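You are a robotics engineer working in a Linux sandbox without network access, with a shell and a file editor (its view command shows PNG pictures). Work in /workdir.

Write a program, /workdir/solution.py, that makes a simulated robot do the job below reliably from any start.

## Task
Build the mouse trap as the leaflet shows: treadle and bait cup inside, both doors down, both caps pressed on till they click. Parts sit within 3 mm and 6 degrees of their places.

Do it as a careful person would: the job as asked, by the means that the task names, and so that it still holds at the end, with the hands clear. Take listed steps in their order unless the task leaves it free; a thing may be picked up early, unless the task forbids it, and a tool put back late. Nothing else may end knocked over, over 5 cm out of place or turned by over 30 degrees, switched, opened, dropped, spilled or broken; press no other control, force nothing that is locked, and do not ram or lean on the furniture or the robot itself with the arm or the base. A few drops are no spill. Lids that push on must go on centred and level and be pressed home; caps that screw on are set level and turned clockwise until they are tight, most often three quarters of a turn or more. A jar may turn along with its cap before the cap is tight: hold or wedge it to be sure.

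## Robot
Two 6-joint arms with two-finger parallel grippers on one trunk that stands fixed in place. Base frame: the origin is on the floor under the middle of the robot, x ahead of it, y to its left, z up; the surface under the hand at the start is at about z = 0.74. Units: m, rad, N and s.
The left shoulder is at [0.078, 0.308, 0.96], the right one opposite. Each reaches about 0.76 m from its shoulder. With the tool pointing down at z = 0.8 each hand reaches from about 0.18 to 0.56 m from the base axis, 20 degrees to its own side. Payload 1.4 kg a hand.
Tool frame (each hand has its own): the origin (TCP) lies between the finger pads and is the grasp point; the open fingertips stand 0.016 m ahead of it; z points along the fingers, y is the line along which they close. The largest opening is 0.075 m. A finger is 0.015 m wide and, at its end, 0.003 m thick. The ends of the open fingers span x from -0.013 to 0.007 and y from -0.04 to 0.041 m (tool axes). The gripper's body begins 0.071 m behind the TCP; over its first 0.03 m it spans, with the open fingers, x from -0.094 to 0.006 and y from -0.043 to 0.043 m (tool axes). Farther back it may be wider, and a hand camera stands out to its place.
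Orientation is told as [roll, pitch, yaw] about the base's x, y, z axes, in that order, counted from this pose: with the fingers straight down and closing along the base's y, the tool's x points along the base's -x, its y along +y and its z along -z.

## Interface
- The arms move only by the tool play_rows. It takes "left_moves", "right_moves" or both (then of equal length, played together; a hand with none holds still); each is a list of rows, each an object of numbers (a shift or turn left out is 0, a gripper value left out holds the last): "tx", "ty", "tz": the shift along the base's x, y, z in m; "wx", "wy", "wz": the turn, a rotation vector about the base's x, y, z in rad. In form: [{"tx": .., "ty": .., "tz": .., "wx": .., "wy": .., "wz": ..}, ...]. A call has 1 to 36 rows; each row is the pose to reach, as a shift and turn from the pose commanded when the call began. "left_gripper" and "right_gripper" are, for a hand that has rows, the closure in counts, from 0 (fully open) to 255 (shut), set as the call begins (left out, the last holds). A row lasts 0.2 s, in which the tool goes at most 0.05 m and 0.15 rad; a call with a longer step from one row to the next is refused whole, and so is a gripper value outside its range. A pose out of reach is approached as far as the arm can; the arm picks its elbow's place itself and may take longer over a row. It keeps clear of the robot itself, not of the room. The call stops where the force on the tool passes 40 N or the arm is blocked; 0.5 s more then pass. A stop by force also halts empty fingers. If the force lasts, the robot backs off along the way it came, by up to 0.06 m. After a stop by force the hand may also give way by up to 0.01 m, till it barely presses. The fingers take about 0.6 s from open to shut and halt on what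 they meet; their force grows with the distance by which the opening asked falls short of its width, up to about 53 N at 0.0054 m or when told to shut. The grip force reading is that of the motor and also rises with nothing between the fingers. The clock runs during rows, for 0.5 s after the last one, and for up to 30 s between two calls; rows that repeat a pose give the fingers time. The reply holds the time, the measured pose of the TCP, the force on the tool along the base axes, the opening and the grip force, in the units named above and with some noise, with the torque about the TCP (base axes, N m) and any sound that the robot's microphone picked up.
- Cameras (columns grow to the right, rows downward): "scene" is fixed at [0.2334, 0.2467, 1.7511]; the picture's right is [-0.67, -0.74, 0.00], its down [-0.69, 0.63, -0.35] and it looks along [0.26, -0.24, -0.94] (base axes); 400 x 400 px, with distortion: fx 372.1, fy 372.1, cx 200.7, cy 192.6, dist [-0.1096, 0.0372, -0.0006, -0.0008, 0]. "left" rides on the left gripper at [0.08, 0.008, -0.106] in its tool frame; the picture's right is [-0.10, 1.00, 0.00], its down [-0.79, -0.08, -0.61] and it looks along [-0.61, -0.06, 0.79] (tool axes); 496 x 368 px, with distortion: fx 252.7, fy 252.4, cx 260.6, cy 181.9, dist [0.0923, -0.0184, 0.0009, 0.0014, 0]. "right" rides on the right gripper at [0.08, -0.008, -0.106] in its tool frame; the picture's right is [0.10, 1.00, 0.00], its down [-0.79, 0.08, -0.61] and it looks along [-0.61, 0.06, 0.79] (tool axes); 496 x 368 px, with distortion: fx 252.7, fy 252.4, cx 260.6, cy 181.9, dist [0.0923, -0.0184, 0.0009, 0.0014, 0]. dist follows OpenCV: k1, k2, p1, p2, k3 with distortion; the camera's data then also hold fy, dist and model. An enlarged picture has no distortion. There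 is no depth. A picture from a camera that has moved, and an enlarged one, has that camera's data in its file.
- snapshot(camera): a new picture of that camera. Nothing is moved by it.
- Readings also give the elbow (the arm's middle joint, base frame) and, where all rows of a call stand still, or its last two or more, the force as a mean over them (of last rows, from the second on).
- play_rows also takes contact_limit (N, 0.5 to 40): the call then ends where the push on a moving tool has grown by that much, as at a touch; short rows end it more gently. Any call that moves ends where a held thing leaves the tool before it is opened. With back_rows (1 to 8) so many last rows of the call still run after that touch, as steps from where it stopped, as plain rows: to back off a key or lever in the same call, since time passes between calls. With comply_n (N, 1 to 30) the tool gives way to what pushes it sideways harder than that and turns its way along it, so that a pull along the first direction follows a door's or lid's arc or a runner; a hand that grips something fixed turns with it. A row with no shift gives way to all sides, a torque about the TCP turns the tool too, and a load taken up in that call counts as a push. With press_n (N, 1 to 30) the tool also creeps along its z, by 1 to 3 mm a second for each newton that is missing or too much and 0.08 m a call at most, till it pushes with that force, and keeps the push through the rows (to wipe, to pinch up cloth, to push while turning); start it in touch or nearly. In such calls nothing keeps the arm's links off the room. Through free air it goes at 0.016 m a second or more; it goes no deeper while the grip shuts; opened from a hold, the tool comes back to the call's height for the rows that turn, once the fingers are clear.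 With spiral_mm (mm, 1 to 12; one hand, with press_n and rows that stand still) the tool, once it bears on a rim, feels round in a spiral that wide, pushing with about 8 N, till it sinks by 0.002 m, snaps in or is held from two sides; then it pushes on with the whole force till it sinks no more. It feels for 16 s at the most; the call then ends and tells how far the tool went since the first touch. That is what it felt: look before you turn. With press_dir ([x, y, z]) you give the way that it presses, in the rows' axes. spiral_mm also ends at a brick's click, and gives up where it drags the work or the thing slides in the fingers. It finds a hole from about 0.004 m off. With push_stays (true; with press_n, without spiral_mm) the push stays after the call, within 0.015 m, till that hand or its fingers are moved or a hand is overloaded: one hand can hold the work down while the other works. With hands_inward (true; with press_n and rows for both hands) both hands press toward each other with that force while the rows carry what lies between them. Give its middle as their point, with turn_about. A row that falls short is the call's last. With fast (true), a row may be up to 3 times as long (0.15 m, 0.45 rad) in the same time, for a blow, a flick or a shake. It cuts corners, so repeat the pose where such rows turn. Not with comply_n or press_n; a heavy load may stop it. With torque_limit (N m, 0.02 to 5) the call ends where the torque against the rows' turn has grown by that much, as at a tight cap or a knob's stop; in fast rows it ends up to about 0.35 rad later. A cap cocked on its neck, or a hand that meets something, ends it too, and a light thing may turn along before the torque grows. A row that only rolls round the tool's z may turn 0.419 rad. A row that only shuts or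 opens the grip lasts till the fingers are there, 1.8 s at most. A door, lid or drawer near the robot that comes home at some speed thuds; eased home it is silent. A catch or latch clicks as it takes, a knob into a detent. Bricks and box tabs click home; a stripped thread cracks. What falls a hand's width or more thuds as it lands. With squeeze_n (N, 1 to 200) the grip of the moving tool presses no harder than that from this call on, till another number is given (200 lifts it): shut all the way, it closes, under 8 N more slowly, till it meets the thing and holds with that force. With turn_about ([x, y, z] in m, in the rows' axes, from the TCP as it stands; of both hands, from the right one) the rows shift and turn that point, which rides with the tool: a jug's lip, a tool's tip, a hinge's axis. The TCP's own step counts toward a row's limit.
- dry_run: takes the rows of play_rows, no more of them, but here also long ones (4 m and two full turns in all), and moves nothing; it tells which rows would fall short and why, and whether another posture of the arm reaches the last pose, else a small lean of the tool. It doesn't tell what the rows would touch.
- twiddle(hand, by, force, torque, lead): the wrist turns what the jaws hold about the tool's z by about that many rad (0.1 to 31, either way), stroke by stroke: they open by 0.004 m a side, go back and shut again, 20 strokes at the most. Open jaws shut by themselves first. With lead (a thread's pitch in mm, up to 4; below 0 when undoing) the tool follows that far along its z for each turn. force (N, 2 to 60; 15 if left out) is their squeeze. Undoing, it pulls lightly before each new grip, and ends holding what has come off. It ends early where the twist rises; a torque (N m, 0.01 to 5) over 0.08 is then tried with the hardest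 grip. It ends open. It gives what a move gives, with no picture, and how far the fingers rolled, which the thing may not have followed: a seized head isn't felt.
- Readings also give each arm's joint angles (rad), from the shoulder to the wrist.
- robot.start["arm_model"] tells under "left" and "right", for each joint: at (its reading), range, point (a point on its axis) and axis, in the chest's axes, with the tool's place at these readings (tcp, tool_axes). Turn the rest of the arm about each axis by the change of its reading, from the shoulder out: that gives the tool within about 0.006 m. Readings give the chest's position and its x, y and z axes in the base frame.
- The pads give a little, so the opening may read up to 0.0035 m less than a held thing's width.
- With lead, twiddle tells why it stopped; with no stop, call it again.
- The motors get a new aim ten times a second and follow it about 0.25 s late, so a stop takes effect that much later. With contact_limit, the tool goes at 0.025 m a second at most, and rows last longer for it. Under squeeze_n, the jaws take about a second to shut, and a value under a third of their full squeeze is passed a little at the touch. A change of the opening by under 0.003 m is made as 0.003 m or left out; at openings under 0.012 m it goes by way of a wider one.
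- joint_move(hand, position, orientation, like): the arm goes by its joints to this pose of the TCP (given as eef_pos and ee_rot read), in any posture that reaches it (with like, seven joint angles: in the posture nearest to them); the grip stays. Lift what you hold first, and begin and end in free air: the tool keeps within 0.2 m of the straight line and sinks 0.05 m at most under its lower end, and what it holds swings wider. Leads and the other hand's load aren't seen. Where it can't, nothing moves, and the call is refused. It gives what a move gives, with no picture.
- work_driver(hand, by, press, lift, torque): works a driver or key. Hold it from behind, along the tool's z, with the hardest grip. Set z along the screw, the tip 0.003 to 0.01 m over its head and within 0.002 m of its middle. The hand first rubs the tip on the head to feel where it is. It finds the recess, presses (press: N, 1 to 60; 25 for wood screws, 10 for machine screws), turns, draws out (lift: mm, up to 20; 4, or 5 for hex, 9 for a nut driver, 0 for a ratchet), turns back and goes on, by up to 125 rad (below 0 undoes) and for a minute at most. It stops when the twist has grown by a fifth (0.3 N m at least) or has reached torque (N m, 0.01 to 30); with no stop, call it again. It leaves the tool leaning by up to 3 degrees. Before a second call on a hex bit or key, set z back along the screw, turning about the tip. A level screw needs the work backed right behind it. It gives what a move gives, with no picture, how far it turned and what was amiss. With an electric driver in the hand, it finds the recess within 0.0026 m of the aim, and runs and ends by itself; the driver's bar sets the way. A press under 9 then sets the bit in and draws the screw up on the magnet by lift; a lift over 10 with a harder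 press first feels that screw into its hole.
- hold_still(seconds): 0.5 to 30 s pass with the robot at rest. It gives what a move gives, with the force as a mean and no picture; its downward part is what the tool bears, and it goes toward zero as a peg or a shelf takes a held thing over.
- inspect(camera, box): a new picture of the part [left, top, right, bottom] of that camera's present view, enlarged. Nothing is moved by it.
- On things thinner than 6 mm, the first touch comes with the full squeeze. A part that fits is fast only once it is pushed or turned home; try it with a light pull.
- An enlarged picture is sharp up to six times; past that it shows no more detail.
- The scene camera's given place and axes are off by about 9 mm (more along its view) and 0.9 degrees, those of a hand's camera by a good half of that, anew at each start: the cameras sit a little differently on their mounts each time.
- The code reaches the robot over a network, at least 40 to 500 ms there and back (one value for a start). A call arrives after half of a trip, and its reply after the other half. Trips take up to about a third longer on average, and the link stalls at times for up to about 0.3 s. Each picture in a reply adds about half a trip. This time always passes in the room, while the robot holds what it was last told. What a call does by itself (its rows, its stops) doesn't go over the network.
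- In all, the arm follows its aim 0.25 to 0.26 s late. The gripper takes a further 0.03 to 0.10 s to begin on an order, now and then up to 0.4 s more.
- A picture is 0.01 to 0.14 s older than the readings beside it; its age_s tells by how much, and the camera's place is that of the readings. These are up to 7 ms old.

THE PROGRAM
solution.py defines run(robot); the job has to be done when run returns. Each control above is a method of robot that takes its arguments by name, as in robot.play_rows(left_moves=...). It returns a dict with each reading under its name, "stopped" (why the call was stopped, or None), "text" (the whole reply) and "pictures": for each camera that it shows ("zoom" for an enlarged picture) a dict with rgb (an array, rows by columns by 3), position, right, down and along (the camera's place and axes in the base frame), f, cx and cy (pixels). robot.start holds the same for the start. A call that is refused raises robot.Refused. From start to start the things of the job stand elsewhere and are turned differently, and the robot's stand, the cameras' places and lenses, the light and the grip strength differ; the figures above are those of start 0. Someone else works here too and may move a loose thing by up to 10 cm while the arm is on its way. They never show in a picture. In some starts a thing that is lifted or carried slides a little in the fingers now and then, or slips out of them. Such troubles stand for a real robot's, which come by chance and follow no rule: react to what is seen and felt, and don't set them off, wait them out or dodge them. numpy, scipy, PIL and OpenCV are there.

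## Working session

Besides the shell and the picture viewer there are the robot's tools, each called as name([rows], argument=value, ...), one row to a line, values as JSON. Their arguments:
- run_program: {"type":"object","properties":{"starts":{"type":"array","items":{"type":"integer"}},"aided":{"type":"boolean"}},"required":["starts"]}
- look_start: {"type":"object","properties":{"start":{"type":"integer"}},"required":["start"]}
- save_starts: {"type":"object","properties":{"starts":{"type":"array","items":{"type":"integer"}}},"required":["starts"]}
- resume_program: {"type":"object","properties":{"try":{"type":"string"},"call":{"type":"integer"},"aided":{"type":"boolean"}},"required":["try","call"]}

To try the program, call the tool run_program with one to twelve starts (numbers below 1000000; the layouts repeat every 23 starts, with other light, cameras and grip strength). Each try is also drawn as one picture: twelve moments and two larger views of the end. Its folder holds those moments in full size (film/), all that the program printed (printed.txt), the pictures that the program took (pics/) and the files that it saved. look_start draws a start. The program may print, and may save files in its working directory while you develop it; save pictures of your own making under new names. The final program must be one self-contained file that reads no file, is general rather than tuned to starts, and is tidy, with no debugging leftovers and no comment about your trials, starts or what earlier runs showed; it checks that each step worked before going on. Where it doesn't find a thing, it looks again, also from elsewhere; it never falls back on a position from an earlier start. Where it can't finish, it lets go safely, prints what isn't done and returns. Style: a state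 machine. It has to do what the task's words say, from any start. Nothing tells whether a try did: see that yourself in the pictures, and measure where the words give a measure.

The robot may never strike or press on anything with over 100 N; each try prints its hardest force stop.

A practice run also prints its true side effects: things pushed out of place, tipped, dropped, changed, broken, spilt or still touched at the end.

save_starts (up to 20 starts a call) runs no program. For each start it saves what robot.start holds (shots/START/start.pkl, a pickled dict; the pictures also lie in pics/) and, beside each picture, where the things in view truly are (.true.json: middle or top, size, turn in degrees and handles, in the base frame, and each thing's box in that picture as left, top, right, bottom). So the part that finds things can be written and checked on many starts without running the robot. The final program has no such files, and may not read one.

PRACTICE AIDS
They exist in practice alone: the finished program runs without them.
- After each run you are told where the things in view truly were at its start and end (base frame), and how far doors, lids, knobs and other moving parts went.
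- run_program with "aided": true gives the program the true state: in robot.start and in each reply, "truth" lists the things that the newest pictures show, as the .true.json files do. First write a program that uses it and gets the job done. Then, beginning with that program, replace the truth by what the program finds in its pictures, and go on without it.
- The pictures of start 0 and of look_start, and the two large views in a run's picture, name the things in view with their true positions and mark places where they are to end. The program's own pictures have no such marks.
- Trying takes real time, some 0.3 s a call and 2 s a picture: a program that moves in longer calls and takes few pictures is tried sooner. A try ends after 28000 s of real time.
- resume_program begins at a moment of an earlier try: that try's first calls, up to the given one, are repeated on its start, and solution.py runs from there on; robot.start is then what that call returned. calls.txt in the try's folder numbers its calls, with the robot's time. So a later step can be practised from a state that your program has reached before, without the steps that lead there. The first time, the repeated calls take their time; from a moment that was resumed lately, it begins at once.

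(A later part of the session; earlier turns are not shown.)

```bash
cd /workdir; cat src/d_rig.py src/e_kinds.py
```

```text
# ---------------------------------------------------------------- calibration

def camera_mount(name):
    s = SIDE[name]
    u, _, vt = np.linalg.svd([[-0.0975 * s, -0.787, -0.6092], [0.9952, -0.0771 * s, -0.0596 * s], [0, -0.6121, 0.7908]])
    return pose(u @ vt, (0.08, 0.008 * s, -0.106))


class Calibration:
    """A Kalman filter over each arm's joint offsets, sag and camera mount, the scene camera and the board."""
    ARM, SCENE, BOARD = {"left": 0, "right": 18}, slice(36, 42), slice(42, 48)
    PLAY = np.array([2.5, 1.5, 1.5, 2.0, 2.0, 2.0]) * 1e-3

    def __init__(self, scene):
        arm = np.r_[[0.04] * 6, 0, 0.002, 0.003, 0.006, 0.015, 0, 4 * MM, 4 * MM, 6 * MM, [0.5 * DEG] * 3]
        self.P = np.diag(np.r_[arm, arm, 7 * MM, 7 * MM, 12 * MM, [0.8 * DEG] * 3, np.zeros(6)] ** 2)
        self.x = np.zeros(48)
        self.x[[7, 8, 9, 10]] = self.x[[25, 26, 27, 28]] = 0.001, 0.003, 0.008, 0.025
        self.given = {"scene": scene, "board": np.eye(4), **{name: camera_mount(name) for name in SIDE}}

    def offsets(self, name):
        return self.x[self.ARM[name]:][:6]

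    def error(self, name, q):
        return self.offsets(name) + self.x[self.ARM[name]:][6:12] * gravity_load(name, q)

    def mount(self, name):
        return self.given[name] @ exp6(self.x[self.ARM[name]:][12:18])

    def scene(self):
        return self.given["scene"] @ exp6(self.x[self.SCENE])

    def board(self):
        return self.given["board"] @ exp6(self.x[self.BOARD])

    def set_board(self, T, doubt):
        self.given["board"] = T
        self.x[self.BOARD] = self.P[self.BOARD] = self.P[:, self.BOARD] = 0
        self.loosen_board(doubt)

    def loosen_board(self, doubt):
        self.P[self.BOARD, self.BOARD] += np.diag(np.array([1, 1, 0, 0, 0, 8]) * doubt) ** 2

    def expect(self, measure, name=None):
        """A pose that follows from the state, how it changes with the state, and its covariance."""
        T, J = measure(), np.zeros((6, 48))
        for k in np.flatnonzero(np.diag(self.P)):
            self.x[k] += 1e-6
            D = inv(T) @ measure()
            self.x[k] -= 1e-6
            J[:, k] = D[[0, 1, 2, 2, 0, 1], [3, 3, 3, 1, 2, 0]] / 1e-6
        S = J @ self.P @ J.T + np.linalg.inv(belief(0.15, 0.05))
        if name:
            play = J[:, self.ARM[name]:][:, :6] * self.PLAY
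            S += play @ play.T
        return T, J, S

    def absorb(self, expected, match):
        """Takes in a fit that was made with the expected pose and covariance as its prior."""
        T, J, S = expected
        gain = self.P @ J.T @ np.linalg.inv(S)
        self.x += gain @ log6(inv(T) @ match.T)
        self.P -= gain @ (S - np.linalg.inv(match.information)) @ gain.T
        self.P = (self.P + self.P.T) / 2


# ---------------------------------------------------------------- one arm

OPEN, STEP = 75 * MM, 4.5 * MM
PAD = shift(-1.5 * MM, 0, 8 * MM)
REST = np.array([0, -0.5, 2.1, 1.25, np.pi / 2, 0])
STIFFNESS = np.array([400, 450, 300, 40, 40, 40])


def in_fingers(hold, mm, degrees):
    """Prior for a held thing: the pads fix it, but for a shift in their plane and a turn in it."""
    to_pad = carried(inv(PAD) @ hold)
    return to_pad.T @ belief((mm, 0.3, mm), (0.8, degrees, 0.8)) @ to_pad


class Trouble(Exception):
    """Something keeps the present step from going on."""


class Hand:
    """An arm with its gripper and camera.

    q is the joint angles as read, and aim is where the joints come to rest, on average, under the present command.
    load is the thing in the fingers, hold its pose in the tool frame, and held the mean and prior for measuring that.
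    heard is what the microphone has picked up since the load was taken.
    """

    def __init__(self, robot, name, calibration):
        self.robot, self.name, self.calibration = robot, name, calibration
        self.lens = View(robot.start["pictures"][name])
        self.load = self.hold = self.held = self.gripped = None
        self.heard = ""
        self.read(robot.start)
        self.aim, self.looks = self.joints(), 0

    def read(self, reply):
        self.q = np.delete(reply[self.name + "_joint angles"], 2)
        self.width = reply[self.name + "_width"]
        self.heard += str(reply.get("heard", ""))

    def dropped(self):
        return bool(self.load) and self.width < self.gripped / 2

    def bodies(self):
        """The gripper and its load, each as shape and pose in the tool frame."""
        return [(gripper_shape(self.width), np.eye(4))] + ([(self.load.shape, self.hold)] if self.load else [])

    def joints(self):
        return self.q + self.calibration.error(self.name, self.q)

    def tool(self):
        return forward(self.name, self.joints())

    def mount(self):
        return self.calibration.mount(self.name)

    def camera(self):
        return self.tool() @ self.mount()

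    def aimed(self):
        return forward(self.name, self.aim)

    def as_read(self, q):
        """The tool pose that the robot reads when its joints truly stand at q."""
        return forward(self.name, q - self.calibration.error(self.name, q - self.calibration.error(self.name, q)))

    def allows(self, q):
        return within_limits(q, 0.1, 0.75) & within_limits(q - self.calibration.offsets(self.name), 0.1, 0.6)

    def strain(self, T):
        """How awkward tool poses are for this arm; infinite where it cannot take them."""
        q = inverse(self.name, T)
        cost = ((np.maximum(1.3 - q[..., 2], 0) / 0.55) ** 2 + 0.5 * (q[..., 3] / 1.45) ** 8
                + 0.5 * (q[..., 4] - np.pi / 2) ** 2 + 0.7 * (q[..., 5] / 1.95) ** 6)
        return np.where(self.allows(q) & (T[..., 2, 2] < -0.3), cost, np.inf)

    def sees_foot(self, grip):
        """Whether the foot of a thing that is held by this grip is in the camera's view."""
        return self.lens.shows(self.lens.pixels(inv(grip.G @ self.mount())[:3, 3]), 20)

    def solve(self, T):
        q = inverse(self.name, T)
        if not within_limits(q - self.calibration.offsets(self.name), 0.02, 0.48):
            raise Trouble("a pose is out of reach")
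        return q

    def play(self, aims, **options):
        """Aims at these joint angles, one row for each; tells whether all rows were played."""
        for k in range(0, len(aims), 36):
            start, rows = self.as_read(self.aim), []
            for T in map(self.as_read, aims[k:k + 36]):
                step = np.r_[T[:3, 3] - start[:3, 3], Rotation.from_matrix(T[:3, :3] @ start[:3, :3].T).as_rotvec()]
                rows.append(dict(zip(("tx", "ty", "tz", "wx", "wy", "wz"), step.tolist())))
            reply = self.robot.play_rows(**{self.name + "_moves": rows}, **options)
            self.read(reply)
            whole = not reply["stopped"] and "as far as the arm can" not in reply["text"]
            self.aim = aims[k:k + 36][-1] if whole else self.joints()
            if self.dropped():
                raise Trouble(f"the {self.load.kind.name} has slipped out of the fingers")
            if not whole:
                return False
        return True

    def steps(self, way, stride, start=None):
        """The way through these joint angles, cut into rows that go no farther than stride."""
        if not np.isfinite(way).all():
            raise Trouble("a pose is out of reach")
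        rows = [self.aim if start is None else start]
        for q in way:
            poses = forward(self.name, np.linspace(rows[-1], q, 7))
            longest = max(max(d / stride, a / min(0.12, 5 * stride)) for d, a in map(gap, poses, poses[1:]))
            rows += list(np.linspace(rows[-1], q, int(6 * longest) + 2)[1:])
        return rows[1:]

    def go(self, rows):
        if not self.play(rows):
            raise Trouble("the arm was stopped")

    def travel(self, way, stride):
        self.aim, self.looks = self.joints(), 0
        self.go(self.steps(way, stride))

    def rise(self, height, onward=()):
        """Goes slowly straight up, then briskly along the onward joint angles."""
        heights = np.linspace(0, max(height, MM), int(max(height, 0) / (10 * MM)) + 2)[1:]
        rows = self.steps([inverse(self.name, shift(z=z) @ self.aimed()) for z in heights], 0.006)
        self.go(rows + self.steps(onward, 0.02, rows[-1]))

    def settle(self, T, via=()):
        """Comes to T from a little above, each joint always from the same side, so that friction acts alike."""
        if len(via):
            self.aim, self.looks = self.joints(), 0
        q = self.solve(T)
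        up = 3 * (q - inverse(self.name, shift(z=-5 * MM) @ T))
        back = np.where(np.abs(up) > 0.016, up, np.where(up < -0.003, -0.016, 0.016))
        self.go(self.steps([*via, q + back], 0.015) + [q + back * k / 3 for k in (3, 2, 1, 0)])

    def reckon(self, moved, free=True):
        """Takes in a look that showed the work moved by so much. In free air it also tells where the arm rests."""
        aim = moved @ self.aimed()
        if free:
            self.looks = 1 if gap(aim, self.tool())[0] > 3 * MM else min(self.looks + 1, 3)
            aim = blend(aim, self.tool(), 1 / self.looks)
        q = inverse(self.name, aim)
        self.aim = q if np.isfinite(q).all() else self.joints()

    def descend(self, T):
        """Goes straight down onto T in short steps till something holds it up; returns how far above T it ends."""
        height = max(self.aimed()[2, 3] - T[2, 3], 0)
        for z in np.linspace(height, 0, int(height / STEP) + 2):
            rows = self.steps([self.solve(shift(z=z) @ T)], STEP)
            if not self.play(rows + rows[-1:]) or self.tool()[2, 3] - T[2, 3] - z > STEP:
                break
        return self.tool()[2, 3] - T[2, 3]

    def glide(self, T):
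        self.go(self.steps([self.solve(blend(self.aimed(), T, share)) for share in (0.33, 0.67, 1, 1)], STEP))

    def press(self, T, force):
        """Pushes straight down from tool pose T: each joint is aimed past it by what its spring then has to bear."""
        q = self.solve(T)
        heights = (forward(self.name, np.vstack([q, q + 1e-5 * np.eye(6)])) @ PAD)[:, 2, 3]
        rows = self.steps([q - force * (heights[1:] - heights[0]) / 1e-5 / STIFFNESS], 0.003)
        return self.play(rows + rows[-1:] * 2)

    def relax(self):
        """Takes back the part of the command that only presses on something."""
        self.play(self.steps([self.joints()], 0.003))

    def grip(self, width, squeeze=200):
        counts = round(255 * (1 - np.clip(width, 0, OPEN) / OPEN))
        self.play([self.aim] * 7, squeeze_n=squeeze, **{self.name + "_gripper": counts})

    def take(self, thing, hold):
        self.load, self.gripped, self.heard, thing.stand, thing.quality = thing, self.width, "", None, 0.0
        self.trust(hold, 1.2, 0.7)

    def trust(self, hold, mm, degrees):
        self.hold, self.held = hold, (hold, in_fingers(hold, mm, degrees))

    def picture(self, points=None, margin=0):
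        """A picture that frames these world points with a margin in pixels, or else the whole view."""
        size = self.lens.size
        middle, span = size / 2, size
        if points is not None:
            uv = np.clip(self.lens.pixels(apply(inv(self.camera()), points)), 0, size)
            span = size * np.clip(((np.ptp(uv, axis=0) + 2 * margin) / size).max(), 0.42, 1)
            middle = np.clip((uv.min(0) + uv.max(0)) / 2, span / 2, size - span / 2)
        box = np.r_[middle - span / 2, middle + span / 2].round().astype(int).tolist()
        return View(self.robot.inspect(camera=self.name, box=box)["pictures"]["zoom"])


# ---------------------------------------------------------------- the things of the job

LEANS = (-36, -15, 0, 12, 24, 36, 46, 54, 62)
HALF_TURN = turn(2, np.pi)


class Grip:
    """A way to hold a spot of that width. G is the tool's pose in the thing's frame; cost tells how awkward it is.

    after is the grip that it becomes when the closing fingers turn the thing into line with them.
    """

    def __init__(self, G, width, cost=0.0, after=None):
        self.G, self.width, self.cost, self.after = G, width, cost, after or self


def grips(point, yaws, width, cost=0.0, leans=LEANS):
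    """Grips from above. point is (x, y, height of the fingertips); lengths in mm, angles in degrees."""
    found = []
    for yaw in yaws:
        for lean in leans:
            G = tool_pose(np.array(point) * MM, yaw * DEG, lean * DEG) @ inv(PAD)
            tips = apply(G, gripper_shape(0).corners[0])[:, 2].min()
            found.append(Grip(shift(z=point[2] * MM - tips) @ G, width * MM, cost + ((lean - 8) / 40) ** 2))
    return found


def skewed(straight, tilts=(), twists=(), follows=True):
    """These grips and, for more reach, the same tilted sideways or twisted about the upright by so many degrees."""
    found = list(straight)
    for grip in straight:
        frame = flat(*(grip.G @ PAD)[:3, 3], np.arctan2(-grip.G[0, 1], grip.G[1, 1]))
        for axis, angle in [(0, tilt) for tilt in tilts] + [(2, twist) for twist in twists]:
            found += [Grip(frame @ turn(axis, sign * angle * DEG) @ inv(frame) @ grip.G, grip.width,
                           grip.cost + 0.8 + angle / 30, grip if follows or axis else None) for sign in (-1, 1)]
    return found


def pinched(kind, T):
    """Grips from above on a fallen thing, each across a level axis about which it can be turned upright."""
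    up, found = T[2, :3], []
    for point, axis, width in kind.pinches:
        axis = unit(np.cross(Z, up)) if kind.round and abs(up[2]) < 0.97 else axis
        for y in (axis, -axis) if abs(axis @ up) < 0.6 else ():
            x = unit(np.cross(y, up))
            for lean in (-36, -31, -24, -12, 5, 24, 36, 43, 49):
                G = pose(np.c_[x, y, np.cross(x, y)], np.array(point) * MM) @ tool_pose((0, 0, 0), 0, lean * DEG) @ inv(PAD)
                sunk = max(TABLE_Z + 1.5 * MM - lowest(gripper_shape((width + 20) * MM, False), T @ G), 0)
                if sunk < 8 * MM:
                    found.append(Grip(shift(*sunk * up) @ G, width * MM, 80 * sunk + 2 * (axis @ up) ** 2))
    return found


@lru_cache(maxsize=None)
def snug(shape, grip, way):
    """The least opening at which the gripper comes off a thing that it holds by this grip, going that way."""
    poses = [shift(*np.multiply(way, distance)) @ grip.G for distance in (0, 0.007, 0.016)]
    for opening in np.arange(grip.width + 2 * MM, OPEN, 3 * MM):
        if all(apart(gripper_shape(opening), G, shape, np.eye(4), -0.5 * MM) for G in poses):
            return opening - 2 * MM
    return np.inf


class Look:
    """Redness, blueness and lightness against the table's, their spread, and the solids that have this colour.

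    A highlight takes the colour up to the share gloss of the way to white.
    """

    def __init__(self, colour, spread, gloss=0.0, solids=slice(None)):
        self.colour, self.spread, self.gloss, self.solids = np.float32(colour), np.float32(spread), gloss, solids


class Kind:
    """A sort of thing. It is the same folds times in a turn, and its origin rests that many mm above the table.

    holds are its grips when it stands. pinches, each a point, an axis and a width in mm, serve when it has fallen.
    """

    def __init__(self, name, shape, folds=1, look=None, holds=(), pinches=(), rest=0.0, squeeze=200, berth=4.0):
        self.name, self.shape, self.folds, self.look, self.grips, self.pinches = name, shape, folds, look, holds, pinches
        self.rest, self.squeeze, self.berth = TABLE_Z + rest * MM, squeeze, berth * MM
        self.turns, self.round = turn(2, np.arange(folds) * 2 * np.pi / folds), folds > 2
        self.patch = shape.corners[look.solids] if look else None

    def stands(self, T):
        return T[2, 2] > 0.985 and abs(T[2, 3] - self.rest) < 5 * MM

    def levelled(self, T):
        return flat(*T[:2, 3], self.rest, yaw_of(T))

    def at_rest(self, T):
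        """A measured pose without the errors that the table rules out."""
        if self.stands(T):
            return self.levelled(T)
        return laid(self.shape, T) if lowest(self.shape, T) < TABLE_Z + 3 * MM else T

    def like(self, T, other):
        """Pose T in the like turn that is nearest to another pose."""
        return min(T @ self.turns, key=lambda turned: gap(turned, other)[1])


FRAME = Kind("robot's frame", frame_shape(), berth=11)
RACK = Kind("door rack", rack_shape())
LEAFLET = Kind("leaflet", leaflet_shape(), 1, Look((-0.2, 0.22, 0.6), (0.06, 0.1, 0.25), 0, slice(1)), berth=15)
BOARD = Kind("board", board_shape(), 1, Look((-0.08, -0.03, 0.44), (0.06, 0.09, 0.15), 0.5, slice(1)),
             [grip for y in (-POST_Y, POST_Y) for grip in grips((0, y, 42), range(0, 360, 30), 6, 0, (5, 30, 50))],
             rest=BOARD_TOP, berth=2.5)
DOOR = Kind("door", door_shape(), 2, Look((0.72, 0.1, -0.15), (0.2, 0.2, 0.35), 0.4, slice(1, 2)),
            grips((0, 0, 86), [90], 12, 0.9) + grips((0, 0, 89.7), [0], 39.2),
            [((0, 0, z), Y, 39.2) for z in (99, 101.5)], rest=6)
GUIDE = Kind("guide", guide_shape(), 2, Look((-0.8, -0.13, -0.5), (0.13, 0.15, 0.3), 0.8),
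             skewed(grips((0, 0, 57), [90], 16) + grips((0, -22, 57), [90], 16, 0.5, LEANS[-3:]), [12], [25, 40]),
             [((0, -31.3, 40), Y, 10.2), ((0, 31.3, 40), Y, 10.2), ((0, 0, 68), X, 16)])
TREADLE = Kind("treadle", treadle_shape(), 1, Look((-0.09, -0.7, 0.3), (0.1, 0.22, 0.3), 0.4, slice(2)),
               skewed(grips((1, 0, 10), [0, 180], 4) + grips((1, 0, 17), [0, 180], 4, 0.3, LEANS[-3:]), [], [25])
               + grips((1, 0, 10), [90, 270], 22, 0.3) + grips((1, 0, 17), [90, 270], 22, 0.6, LEANS[-3:]),
               [((0, 0, 4.7), X, 52), ((0, 0, 4.7), Y, 38)])
CUP = Kind("cup", cup_shape(), 24, Look((-0.5, 0.7, -0.4), (0.16, 0.18, 0.35), 0.4),
           grips((0, 0, 10), [0], 24), [((0, 0, 14), Y, 24)], squeeze=20)
TUNNEL = Kind("tunnel", tunnel_shape(), 2, Look((-0.19, 0.19, 0.04), (0.07, 0.08, 0.2), 0.3),
              skewed([grip for x in (-52, -35, -18, 18, 35) for grip in grips((x, 0, 36), [0], 56, (x / 60) ** 2)], [9, 17]),
              [((x, 0, 35), Y, 56) for x in (-50, 0, 50)])
HANDLE = Kind("handle", handle_shape(), 2, Look((-0.25, 0.26, 0.25), (0.07, 0.09, 0.25), 1, slice(1)),
              skewed(grips((0, 0, 21), [90], 12.9), [20, 35, 50], [25], follows=False) + grips((0, 0, 13), [0], 47.9, 0.6),
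              [((0, 0, 22), Y, 47.9)])
CAP = Kind("cap", cap_shape(), 24, Look((-0.17, 0.19, -0.8), (0.08, 0.1, 0.3), 0.3),
           grips((0, 0, 2.5), [0], 15), [((0, 0, 11), Y, 15)])
PARTS = DOOR, GUIDE, TREADLE, CUP, TUNNEL, HANDLE, CAP


class Seat:
    """A part's place on the board, in mm. The part is lined up gate mm above it, just clear of what it meets."""

    def __init__(self, kind, place, gate):
        self.kind, self.T, self.gate = kind, shift(*np.array(place) * MM), gate * MM

    def takes(self, local):
        """Whether a part at this pose on the board sits in the seat."""
        middle = shift(*self.kind.shape.points.mean(0))
        distance, angle = gap(local @ middle, self.kind.like(self.T, local) @ middle)
        return distance < 3 * MM and (np.arccos(min(local[2, 2], 1)) if self.kind.round else angle) < 5 * DEG


LEAFLET_STEPS = ([Seat(TREADLE, (FORK_X - AXLE_X, 0, 0), 12.5), Seat(CUP, (RING_X, 0, 0), 10.5)]
                 + [Seat(GUIDE, (x, 0, 0), 14.5) for x in (-GUIDE_X, GUIDE_X)]
                 + [Seat(TUNNEL, (0, 0, 0), GUIDE_TOP + 3.5)]
                 + [Seat(DOOR, (x, 0, 0), GUIDE_TOP + 3.5) for x in (-GUIDE_X, GUIDE_X)]
                 + [Seat(HANDLE, (0, 0, TUNNEL_TOP), POST_TOP - TUNNEL_TOP + 3.5)]
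                 + [Seat(CAP, (0, y, TUNNEL_TOP + PLATE_TOP), 13.5) for y in (-POST_Y, POST_Y)])
TRAP = Kind("trap", joined([(BOARD.shape, np.eye(4))] + [(seat.kind.shape, seat.T) for seat in LEAFLET_STEPS]), berth=8)


class Thing:
    """A thing at world pose T. stand is the rack that holds it, and quality tells how well it last fitted."""

    def __init__(self, kind, T):
        self.kind, self.shape, self.T, self.stand, self.quality = kind, kind.shape, T, None, 0.0
```

```bash
cd /workdir; cat src/g_world.py src/h_plan.py
```

```text
# ---------------------------------------------------------------- what stands where

SAFE_Z = TABLE_Z + 0.11
TUCKED = np.array([0, -0.15, 1.75, 1.2, 0, 0])
BARE_HAND = [(gripper_shape(OPEN), np.eye(4))]


def resting(heading):
    return np.r_[heading, REST[1:]]


def clears_table(gripper, T):
    """Whether the fingers are above the table, and the camera well above it."""
    return lowest(gripper, T) > TABLE_Z + MM and apply(T, gripper.corners[-1])[:, 2].min() > TABLE_Z + 0.008


def arms_apart(name, q, other, other_q):
    distances = np.linalg.norm(balls(name, q)[..., None, :] - balls(other, other_q), axis=-1)
    return (distances - RADII - RADII[:, None]).min() > 0.025


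class World:
    """The table and all that is known to stand on it.

    built maps each filled seat to its part's pose on the board, whose shape takes the part in. lost are parts that
    may have fallen, at their last known poses. missed are sightings that proved false, and ghosts did so twice.
    """

    def __init__(self):
        self.table, self.frame, self.board = Table(), Thing(FRAME, np.eye(4)), None
        self.things, self.built, self.lost, self.missed, self.ghosts = [self.frame], {}, [], [], []

    def of(self, *kinds):
        return [thing for thing in self.things if thing.kind in kinds]

    def open_seats(self):
        return [seat for seat in LEAFLET_STEPS if seat not in self.built]

    def missing(self):
        """The kinds of the parts that are still needed and not found, once for each part."""
        wanted = [seat.kind for seat in self.open_seats()]
        return [kind for kind in PARTS for _ in range(wanted.count(kind) - len(self.of(kind)))]

    def add(self, kind, T):
        thing = Thing(kind, T)
        self.things.append(thing)
        if kind is DOOR and kind.stands(T):
            thing.stand = self.add(RACK, T)
        if kind in PARTS:
            self.table.include(T[:2, 3] + 0.08 * unit(T[:2, 3]))
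        return thing

    def move(self, thing, T):
        for one in filter(None, (thing, thing.stand)):
            one.T = T

    def forget(self, thing):
        self.things = [one for one in self.things if one not in (thing, thing.stand)]

    def lose(self, thing):
        self.forget(thing)
        self.lost.append(thing)

    def miss(self, thing):
        """Takes in that a part is not where it was seen."""
        if not thing.kind.stands(thing.T):
            return self.lose(thing)
        self.forget(thing)
        again = any(one.kind is thing.kind and gap(one.T, thing.T)[0] < 0.015 for one in self.missed)
        (self.ghosts if again else self.missed).append(thing)

    def assembly(self, without=None):
        parts = [(seat.kind.shape, T) for seat, T in self.built.items() if seat is not without]
        return joined([(BOARD.shape, np.eye(4))] + parts)

    def build_in(self, seat, local):
        self.built[seat] = seat.kind.like(seat.T, local)
        self.board.shape = self.assembly()

    def reopen(self, seat):
        self.lose(Thing(seat.kind, self.board.T @ self.built.pop(seat)))
        self.board.shape = self.assembly()

    def in_way(self, name, q, bodies, skip=(), margin=0.0, wall=0.02):
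        """The things that the arm at q comes too near to. bodies are (shape, pose in the tool frame), gripper first.

        The table and the walls count as the robot's frame, which cannot be moved either.
        """
        tool, centres, radii = forward(name, q), balls(name, q)[:ARM_BALLS], RADII[:ARM_BALLS] + margin
        bodies = [(shape, tool @ at) for shape, at in bodies]
        corners = np.vstack([apply(T, shape.hull) for shape, T in bodies])
        if (corners[:, 2].min() < TABLE_Z + margin or apply(tool, bodies[0][0].corners[-1])[:, 2].min() < TABLE_Z + 0.008
                or self.table.inside(corners)[1].min() < wall + margin or (self.table.inside(centres)[1] < radii).any()):
            return [self.frame]
        things = [thing for thing in self.things if thing not in skip]
        middles = np.array([thing.T[:3, :3] @ thing.shape.middle + thing.T[:3, 3] for thing in things])[:, None]
        reach = np.array([thing.shape.size / 2 + thing.kind.berth + margin for thing in things])
        by_hand = np.linalg.norm(middles - corners, axis=2).min(1) < reach + 0.05
        by_arm = (np.linalg.norm(middles - centres, axis=2) - radii).min(1) < reach
        return [thing for thing, hand_near, arm_near in zip(things, by_hand, by_arm) if (
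            hand_near and any(not apart(shape, T, thing.shape, thing.T, margin + thing.kind.berth) for shape, T in bodies)
            or arm_near and thing is not self.frame and (thing.shape.distance(apply(inv(thing.T), centres)) < radii).any())]

    def parking(self, name):
        """The posture in which an arm waits: drawn in, and turned as far outward as the walls allow."""
        postures = map(resting, np.linspace(-0.7, 0.5, 7))
        return next((q for q in postures if not self.in_way(name, q, BARE_HAND, margin=0.025)), resting(0))

    def route(self, hand, goal, other):
        """Joint angles to pass on a clear way from the arm's present ones to the goal, or None."""
        start, name, bodies = hand.joints(), hand.name, hand.bodies()
        skip, floor = [hand.load], SAFE_Z + 0.04 if self.missing() else SAFE_Z - 0.025
        ends = forward(name, np.array([start, goal]))
        floor = min([floor] + [lowest(shape, T @ at) - 0.005 for shape, at in bodies for T in ends])
        close = set(self.in_way(name, start, bodies, skip))

        def clear(q, margin):
            T = forward(name, q)
            gone, left = np.linalg.norm(T[:3, 3] - ends[:, :3, 3], axis=1)
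            hit = set(self.in_way(name, q, bodies, skip, min(margin, 0.2 * min(gone, left) - 0.003), 0.012))
            return (min(lowest(shape, T @ at) for shape, at in bodies) > floor
                    and arms_apart(name, q, other.name, other.joints()) and not (hit - close if gone < 0.06 else hit))

        raised = [inverse(name, shift(z=z) @ ends) for z in (0.025, 0.06)]
        tucked = [[q + share * (TUCKED - q) * [0, 1, 1, 1, 0, 0] for q in (start, goal)] for share in (0.1, 0.2, 0.4, 0.7, 1)]
        ways = [[*via, goal] for via in [[]] + [via for via in raised if hand.allows(via).all()] + tucked]
        for margin in 0.016, 0.002:
            for way in ways:
                if all(clear(q, margin) for a, b in zip([start] + way, way)
                       for q in np.linspace(a, b, int((np.abs(b - a) * [2, 2, 2, 1, 1, 0.6]).max() / 0.1) + 2)[1:]):
                    return way
        return None

    def room(self, shape, poses, others):
        """How far a shape at each of these poses stays from the others and from the table's edges, seen from above."""
        cell, corner = 0.004, np.array([-0.1, -1.0])
        cells = np.dstack(np.mgrid[:325, :500]) * cell + corner
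        free = np.uint8(np.minimum(*self.table.inside(cells)) > 0.01)
        for other in others:
            for corners in other.shape.corners:
                ij = np.int32(np.rint((apply(other.T, corners)[:, :2] - corner) / cell))
                cv2.fillConvexPoly(free, cv2.convexHull(ij[:, ::-1].copy()), 0)
        distance = cv2.distanceTransform(free, cv2.DIST_L2, 5) * cell
        counts = ((shape.high - shape.low) / 0.02).astype(int) + 2
        points = np.stack(np.meshgrid(*map(np.linspace, shape.low, shape.high, counts))).reshape(3, -1)
        ij = np.rint((poses[:, :2, :3] @ points + poses[:, :2, 3:] - corner[:, None]) / cell).astype(int)
        return distance[ij[:, 0].clip(0, 324), ij[:, 1].clip(0, 499)].min(1)


# ---------------------------------------------------------------- planning

DETOUR = 2.5
DOOR_LYING = laid(DOOR.shape, turn(1, 86.8 * DEG) @ shift(z=-0.05))


def way_up(hand, tool, rise, height, slant):
    """Joint angles from a tool pose up by height, or None.

    Above rise the hand backs off by that share of its lean, and it may be drawn in to stay in reach.
    """
    inward, way = unit((arm_base(hand.name) - tool[:3, 3]) * [1, 1, 0]), []
    back = -slant * tool[:3, 2] * [1, 1, 0] / max(-tool[2, 2], 0.6)
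    for dz in np.r_[np.linspace(0, rise, int(rise / 0.025) + 2), np.linspace(rise, height, 5)[1:]]:
        pulls = np.arange(0, 0.1 if dz > rise else 0.001, 0.005)
        q = inverse(hand.name, np.array([shift(*(pull * inward + (dz - rise) * (dz > rise) * back + dz * Z)) @ tool
                                         for pull in pulls]))
        if not hand.allows(q).any():
            return None
        way.append(q[np.argmax(hand.allows(q))])
    return way


def rise_at(kind, seat=None):
    """How far a thing has to go straight up to be well clear of where it stands."""
    return seat.gate + 0.02 if seat else 0.04 if kind is DOOR else 0.025


def let_go(pick):
    """The attitude nearest to upright in which this grip can put a fallen thing on the table, with its tilt."""
    G, shape = pick.grip.G, pick.thing.shape
    axis = G[:3, 1] * np.sign(G[:3, 1] @ np.cross(Z, G[:3, 2]))
    for degrees in 0, 12, 24, 36, 50, 90, 105:
        attitude = laid(shape, exp6(np.r_[0, 0, 0, degrees * DEG * axis]))
        if (attitude @ G)[2, 2] < -0.3 and clears_table(gripper_shape(pick.grip.width + 20 * MM), attitude @ G):
            return degrees, attitude
    return np.inf, None


class Hold:
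    """A hand holding a thing at pose T by a grip.

    opening is that of the fingers before or after. way leads up from there, straight for the first rise, and
    blockers are in it. Fingers that are hooked under the thing first have to go back to the tool pose clear.
    """

    def __init__(self, hand, thing, grip, T, seat, opening, rise, way, blockers, clear):
        self.hand, self.thing, self.grip, self.T, self.seat, self.clear = hand, thing, grip, T, seat, clear
        self.opening, self.rise, self.way, self.upper, self.blockers = opening, rise, way, way[-4:], blockers
        self.cost, self.local = grip.cost + DETOUR * len(blockers), None


class Planner:
    """Chooses the next thing to move, as a pair of holds: where it is taken and where it is put."""

    def __init__(self, world, hands):
        self.world, self.hands = world, hands
        self.failed, self.board_moves = [], 0

    def strains(self, hand, kind, poses, grip, seat=None):
        """The strain of holding a thing at each pose, in each of its like turns."""
        tools = poses[..., None, :, :] @ kind.turns @ grip.G
        return np.maximum(hand.strain(tools), hand.strain(shift(z=rise_at(kind, seat)) @ tools))

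    def hidden(self, hold):
        """The share of the held thing that the hand's camera does not see, just above its place."""
        thing, T = hold.thing, shift(z=hold.seat.gate - 0.004 if hold.seat else 0.004) @ hold.T
        points = apply(T, thing.shape.points[::len(thing.shape.points) // 20 + 1])
        camera, lens = T @ hold.grip.G @ hold.hand.mount(), hold.hand.lens
        eye, hidden = camera[:3, 3], ~lens.shows(lens.pixels(apply(inv(camera), points)), 10)
        for other in self.world.things:
            if other is not thing and other.kind is not RACK and np.linalg.norm(other.T[:2, 3] - T[:2, 3]) < 0.2:
                hidden |= other.shape.hides(apply(inv(other.T), eye), apply(inv(other.T), points))
        return hidden.mean()

    def hold_at(self, hand, thing, grip, T, seat):
        """The hold on the thing at just this pose; None if it is out of reach or something fixed is in the way."""
        world, kind, tool, rise = self.world, thing.kind, T @ grip.G, rise_at(thing.kind, seat)
        if seat and not hand.sees_foot(grip):
            return None
        least, clear = snug(thing.shape, grip, tuple(T[2, :3].round(2))), None
        if least > OPEN - 7 * MM and T[2, 2] > 0.9 and grip not in kind.grips:
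            least, clear, rise = snug(thing.shape, grip, tuple(-grip.G[:3, 2])), shift(z=-0.03), rise + 0.03
        if least > OPEN - 7 * MM:
            return None
        if not seat and not kind.stands(T) and lowest(thing.shape, T) > TABLE_Z + 0.008:
            rise += 0.06 if kind in (DOOR, TUNNEL) else 0.02
        opening = np.clip(least + (19 if kind.stands(T) else 10) * MM, 13 * MM, OPEN)
        gripper, movable = gripper_shape(opening), set(world.of(*PARTS)) - set(world.of(DOOR))
        bodies = [(gripper, np.eye(4))] + [(gripper, clear)] * (clear is not None)
        height = max(rise + 0.01, SAFE_Z - min(lowest(gripper, tool), lowest(thing.shape, T)))
        swung_to, margin = tool @ inv(grip.after.G), 0 if kind.stands(T) else -MM
        found, other = [], next(name for name in SIDE if name != hand.name)
        for slant in (0.7, 0, 1.3):
            way = way_up(hand, tool, rise, height, slant)
            if way is None or not arms_apart(hand.name, np.array(way), other, world.parking(other)):
                continue
            hit = {one for q in way for one in world.in_way(hand.name, q, bodies, [thing], margin)}
            hit |= {one for one in world.things if grip.after is not grip and one is not thing
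                    and not apart(thing.shape, swung_to, one.shape, one.T, 2 * MM)}
            if hit <= movable:
                blockers = [one for one in world.things if one in hit]
                found.append(Hold(hand, thing, grip, T, seat, opening, rise, way, blockers, clear))
                found[-1].local = inv(world.board.T) @ T
                if not hit:
                    break
        return min(found, key=lambda hold: hold.cost, default=None)

    def hold(self, hand, thing, grip, T, seat=None):
        """The best hold with this hand and grip on the thing at pose T or a like one, or None."""
        strains, best = self.strains(hand, thing.kind, T, grip, seat), None
        for k in np.argsort(strains)[:12]:
            if strains[k] + grip.cost >= (best.cost - 0.1 if best else np.inf):
                break
            hold = self.hold_at(hand, thing, grip, T @ thing.kind.turns[k], seat)
            if hold:
                gaps = [gap(one.T @ one.grip.G, hold.T @ grip.G) for one in self.failed if one.hand is hand]
                hold.cost += strains[k] + 3 * self.hidden(hold) + 1.5 * sum(d < 0.02 and a < 0.15 for d, a in gaps)
                best = hold if not best or hold.cost < best.cost else best
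        return best

    def holds(self, thing, T, seat=None, slack=2.2, more=()):
        """The holds on the thing at pose T, by its own grips or more, that are within slack of the best, best first."""
        tries = [(self.strains(hand, thing.kind, T, grip, seat).min() + grip.cost, hand, grip)
                 for hand in self.hands for grip in dict.fromkeys([*thing.kind.grips, *more])
                 if not seat or grip.after is grip]
        found, best = [], np.inf
        for least, hand, grip in sorted(tries, key=lambda one: one[0]):
            if least >= best + slack:
                break
            hold = self.hold(hand, thing, grip, T, seat)
            if hold:
                found, best = found + [hold], min(best, hold.cost)
        return sorted(found, key=lambda hold: hold.cost)

    def viewpoints(self, hand, points, count, other):
        """Postures in which the hand's camera sees the points above the fingers, near by and unlike each other."""
        q = np.random.default_rng(0).uniform((-0.8, -0.6, 0.9, -0.3, 1.0, -1.6), (1.5, 1.2, 2.6, 1.4, 2.15, 1.6), (40000, 6))
        tools = forward(hand.name, q)
        cameras = tools @ hand.mount()
        C = (points - cameras[:, None, :3, 3]) @ cameras[:, :3, :3]
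        uv = hand.lens.pixels(C)
        good = (hand.lens.shows(uv, 25).all(1) & (uv[..., 1].mean(1) < hand.lens.centre[1] - 25)
                & (tools[:, 2, 3] > SAFE_Z + 0.08) & (tools[:, 2, 2] < -0.6))
        q, distance, novelty = q[good], np.linalg.norm(C[good].mean(1), axis=1), np.full(good.sum(), 1.5)
        while count and np.isfinite(novelty).any():
            k = np.argmax(novelty - 3 * distance)
            novelty[k] = -np.inf
            if (not self.world.in_way(hand.name, q[k], BARE_HAND, margin=0.05)
                    and self.world.route(hand, q[k], other) is not None):
                yield q[k]
                count, novelty = count - 1, np.minimum(novelty, np.linalg.norm((q - q[k]) * [1.5, 1, 1, 1, 1.5, 0.6], axis=1))

    def spots(self, yaws):
        """Poses on the floor under all of the table."""
        x, y, yaw = np.meshgrid(np.arange(0.2, 0.72, 0.025), np.arange(-0.6, 0.6, 0.025), yaws)
        poses = turn(2, yaw.ravel())
        poses[:, :2, 3] = np.c_[x.ravel(), y.ravel()]
        return poses[np.minimum(*self.world.table.inside(poses[:, :3, 3])) > 0.04]

    def set_down(self, picks, onward=(), reserved=(), attitude=None):
        """The best of the picks with a hold on a free spot from which one of the onward holds can follow.

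        The thing is let go as it rests, or in the given attitude, from which it tips to rest. A door rests lying.
        """
        thing, best = picks[0].thing, (np.inf, None, None)
        kind, world, picks, onward = thing.kind, self.world, picks[:8], (onward or picks)[:8]
        rest = DOOR_LYING if kind is DOOR else shift(z=kind.rest)
        folds = kind.folds if attitude is None and kind is not DOOR else 1
        spots = self.spots(np.arange(0, 360 / folds, 30) * DEG)
        room = world.room(kind.shape, spots @ rest, [one for one in world.things + list(reserved) if one is not thing])
        spots, room = spots[room > 0.025], room[room > 0.025]
        crowd = 12 * np.maximum(0.11 - room, 0) + 1.5 * np.linalg.norm(spots[:, :2, 3] - thing.T[:2, 3], axis=1)
        puts, rests = spots @ (rest if attitude is None else attitude), spots @ rest
        there, on = (np.array([hold.cost + self.strains(hold.hand, kind, poses, hold.grip.after).min(1)
                               + hold.grip.after.cost for hold in holds]) for holds, poses in ((picks, puts), (onward, rests)))
        estimates = crowd + there.min(0) + on.min(0)
        for n in np.argsort(estimates)[:200]:
            if estimates[n] >= best[0] - 0.2:
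                break
            pick, last = picks[np.argmin(there[:, n])], onward[np.argmin(on[:, n])]
            place = self.hold(pick.hand, thing, pick.grip.after, puts[n])
            again = place and not place.blockers and self.hold(last.hand, thing, last.grip.after, rests[n])
            if again:
                best = min(best, (crowd[n] + pick.cost + place.cost + again.cost + last.cost, pick, place),
                           key=lambda option: option[0])
        return best

    def stand_up(self, picks, onward):
        """Like set_down, for a fallen thing: it is turned as far upright as one grip allows."""
        options = [(np.inf, None, None)]
        for (degrees, attitude), pick in sorted(zip(map(let_go, picks), picks), key=lambda one: one[0][0] / 8 + one[1].cost):
            if np.isfinite(degrees) and sum(bool(option[1]) for option in options) < 2:
                cost, pick, place = self.set_down([pick], onward, (), attitude)
                options.append((cost + degrees / 8, pick, place))
        return min(options, key=lambda option: option[0])

    def cleared(self, pick, place, depth=2):
        """The move itself, or the one that first takes a loose thing out of its way."""
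        for hold in (pick, place):
            if hold.blockers:
                space = Thing(Kind("hand", gripper_shape(hold.opening)), hold.T @ hold.grip.G)
                return self.aside(hold.blockers[0], [space], depth)
        return pick, place

    def aside(self, thing, reserved, depth=2):
        picks = self.holds(thing, thing.T)
        _, pick, place = self.set_down(picks, (), reserved) if picks and depth else (None, None, None)
        return pick and self.cleared(pick, place, depth - 1)

    def picks(self, thing):
        """The holds on a thing where it is. A door cannot be stood down to be taken anew, so all of its holds count."""
        fallen = thing.T[2, 2] < 0.87
        return self.holds(thing, thing.T, None, np.inf if thing.kind is DOOR or fallen else 2.2,
                          pinched(thing.kind, thing.T) if fallen else ())

    def options(self, thing, picks, seat):
        """Moves that bring a part to the seat, or nearer to it, each as cost, pick and place."""
        kind, T = thing.kind, self.world.board.T @ seat.T
        if not picks:
            return []
        if thing.T[2, 2] < 0.87 and kind is not DOOR:
            places = self.holds(thing, T, seat)
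            return [self.stand_up(picks, places)] if places else []
        places = self.holds(thing, T, seat, np.inf if kind is DOOR else 2.2, [pick.grip.after for pick in picks])
        options = [(pick.cost + place.cost, pick, place) for pick in picks for place in places
                   if pick.hand is place.hand and pick.grip.after is place.grip]
        if kind is DOOR and not options:
            picks = [pick for pick in picks if abs(pick.grip.G[1, 1]) > 0.9 and (DOOR_LYING @ pick.grip.G)[2, 2] ** 2 > 0.4]
            places = [place for grip in pinched(kind, DOOR_LYING) for hand in self.hands
                      if (place := self.hold(hand, thing, grip, T, seat))]
            places.sort(key=lambda place: place.cost)
        if picks and places and all(option[0] > DETOUR + 0.5 and kind is not DOOR for option in options):
            cost, pick, place = self.set_down(picks, places)
            options.append((cost + DETOUR, pick, place))
        return options

    def part_move(self):
        """The next move for the present step of the leaflet, or None. Of two like parts, neither is left without a way."""
        kind, table = self.world.open_seats()[0].kind, {}
        for thing in self.world.of(kind):
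            picks = self.picks(thing)
            for seat in self.world.open_seats():
                if seat.kind is kind:
                    table[thing, seat] = [option for option in self.options(thing, picks, seat) if option[1]]
        options = []
        for (thing, seat), moves in table.items():
            later = [move[0] for (other, place), rest in table.items() if other is not thing and place is not seat for move in rest]
            options += [(cost + 0.9 * min(later + [20]), pick, place) for cost, pick, place in moves]
        moves = (self.cleared(pick, place) for _, pick, place in sorted(options, key=lambda option: option[0])[:4])
        return next(filter(None, moves), None)

    def reroute(self, pick, seat):
        """Where a thing can go from the fingers as it now sits in them: into the seat, if given, or onto the table."""
        hand, thing, held = pick.hand, pick.thing, copy(pick)
        held.grip = Grip(inv(hand.hold), pick.grip.width)
        T = seat and self.world.board.T @ seat.T
        place = seat and self.hold(hand, thing, held.grip, T, seat)
        if place and not place.blockers:
            return place
        if thing.kind is DOOR:
            return self.hold(hand, thing, held.grip, pick.T) or self.set_down([held])[2]
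        return self.stand_up([held], self.holds(thing, T, seat) if seat else [pick])[2]

    def board_costs(self, poses):
        """An estimate of how awkward the rest of the work is with the board at each of these poses."""
        total = np.zeros(len(poses))
        for kind in GUIDE, TUNNEL, DOOR, HANDLE:
            things = self.world.of(kind)
            if not things:
                continue
            if kind is DOOR:
                picks = min(filter(None, map(self.picks, things)), key=len, default=[])
                ways = [(pick.cost, pick.hand, pick.grip) for pick in picks
                        if pick.grip.cost < 1.15 and pick.hand.sees_foot(pick.grip)]
            else:
                starts = np.array([thing.T for thing in things])
                ways = [(min(self.strains(hand, kind, starts, grip).min(1).mean() + grip.cost, DETOUR + 1), hand, grip)
                        for hand in self.hands for grip in kind.grips if grip.after is grip and grip.cost < 1.15]
            for seat in self.world.open_seats():
                if seat.kind is kind:
                    total += np.min([np.full(len(poses), 12.0)] + [
                        cost + 1.5 * (self.strains(hand, kind, poses @ seat.T, grip, seat).min(1) + grip.cost)
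                        for cost, hand, grip in ways], axis=0)
        return total

    def board_move(self, worth):
        """A move that brings the board to a place that is better by more than worth, or makes room there."""
        world, board = self.world, self.world.board
        now = self.board_costs(board.T[None])[0] - worth
        if now < 0 or self.board_moves > 2:
            return None
        spots = self.spots(yaw_of(board.T) + np.arange(-90, 91, 15) * DEG) @ shift(z=BOARD.rest)
        spots = spots[np.hypot(spots[:, 0, 3], spots[:, 1, 3]) < 0.58]
        spots = spots[world.room(board.shape, spots, world.of(FRAME, RACK, LEAFLET)) > 0.02]
        costs = (self.board_costs(spots) + 3 * np.linalg.norm(spots[:, :2, 3] - board.T[:2, 3], axis=1)
                 + np.array([abs(yaw_of(inv(board.T) @ T)) for T in spots]))
        spots, costs, loose = spots[costs < now], costs[costs < now], world.of(*PARTS)
        room = np.array([world.room(board.shape, spots, [thing]) for thing in loose])
        costs += np.where(room < 0.014, DETOUR, 15 * np.maximum(0.035 - room, 0)).sum(0)
        picks = self.holds(board, board.T, None, 1.2) if (costs < now).any() else []
        for n in np.argsort(costs)[:40 if picks else 0]:
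            if costs[n] >= now:
                break
            usable = [(pick.cost + self.strains(pick.hand, BOARD, spots[n], pick.grip)[0], pick)
                      for pick in picks]
            for cost, pick in sorted(usable, key=lambda option: option[0])[:3]:
                place = self.hold(pick.hand, board, pick.grip, spots[n])
                if place:
                    crowding = [thing for thing, distance in zip(loose, room[:, n]) if distance < 0.014]
                    move = self.aside(crowding[0], [Thing(BOARD, spots[n])]) if crowding else self.cleared(pick, place)
                    if move:
                        return move
        return None

    def early_move(self):
        """A move that takes a part aside which the trap would later keep the hands from."""
        world = self.world
        world.things.append(Thing(TRAP, world.board.T))
        shut_in = [thing for thing in world.of(TUNNEL, HANDLE, CAP) if not self.picks(thing)]
        trap = world.things.pop()
        return next(filter(None, (self.aside(thing, [trap]) for thing in shut_in)), None)

    def next_move(self):
        return not self.world.built and (self.board_move(DETOUR) or self.early_move()) or self.part_move() or self.board_move(0.5)
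```

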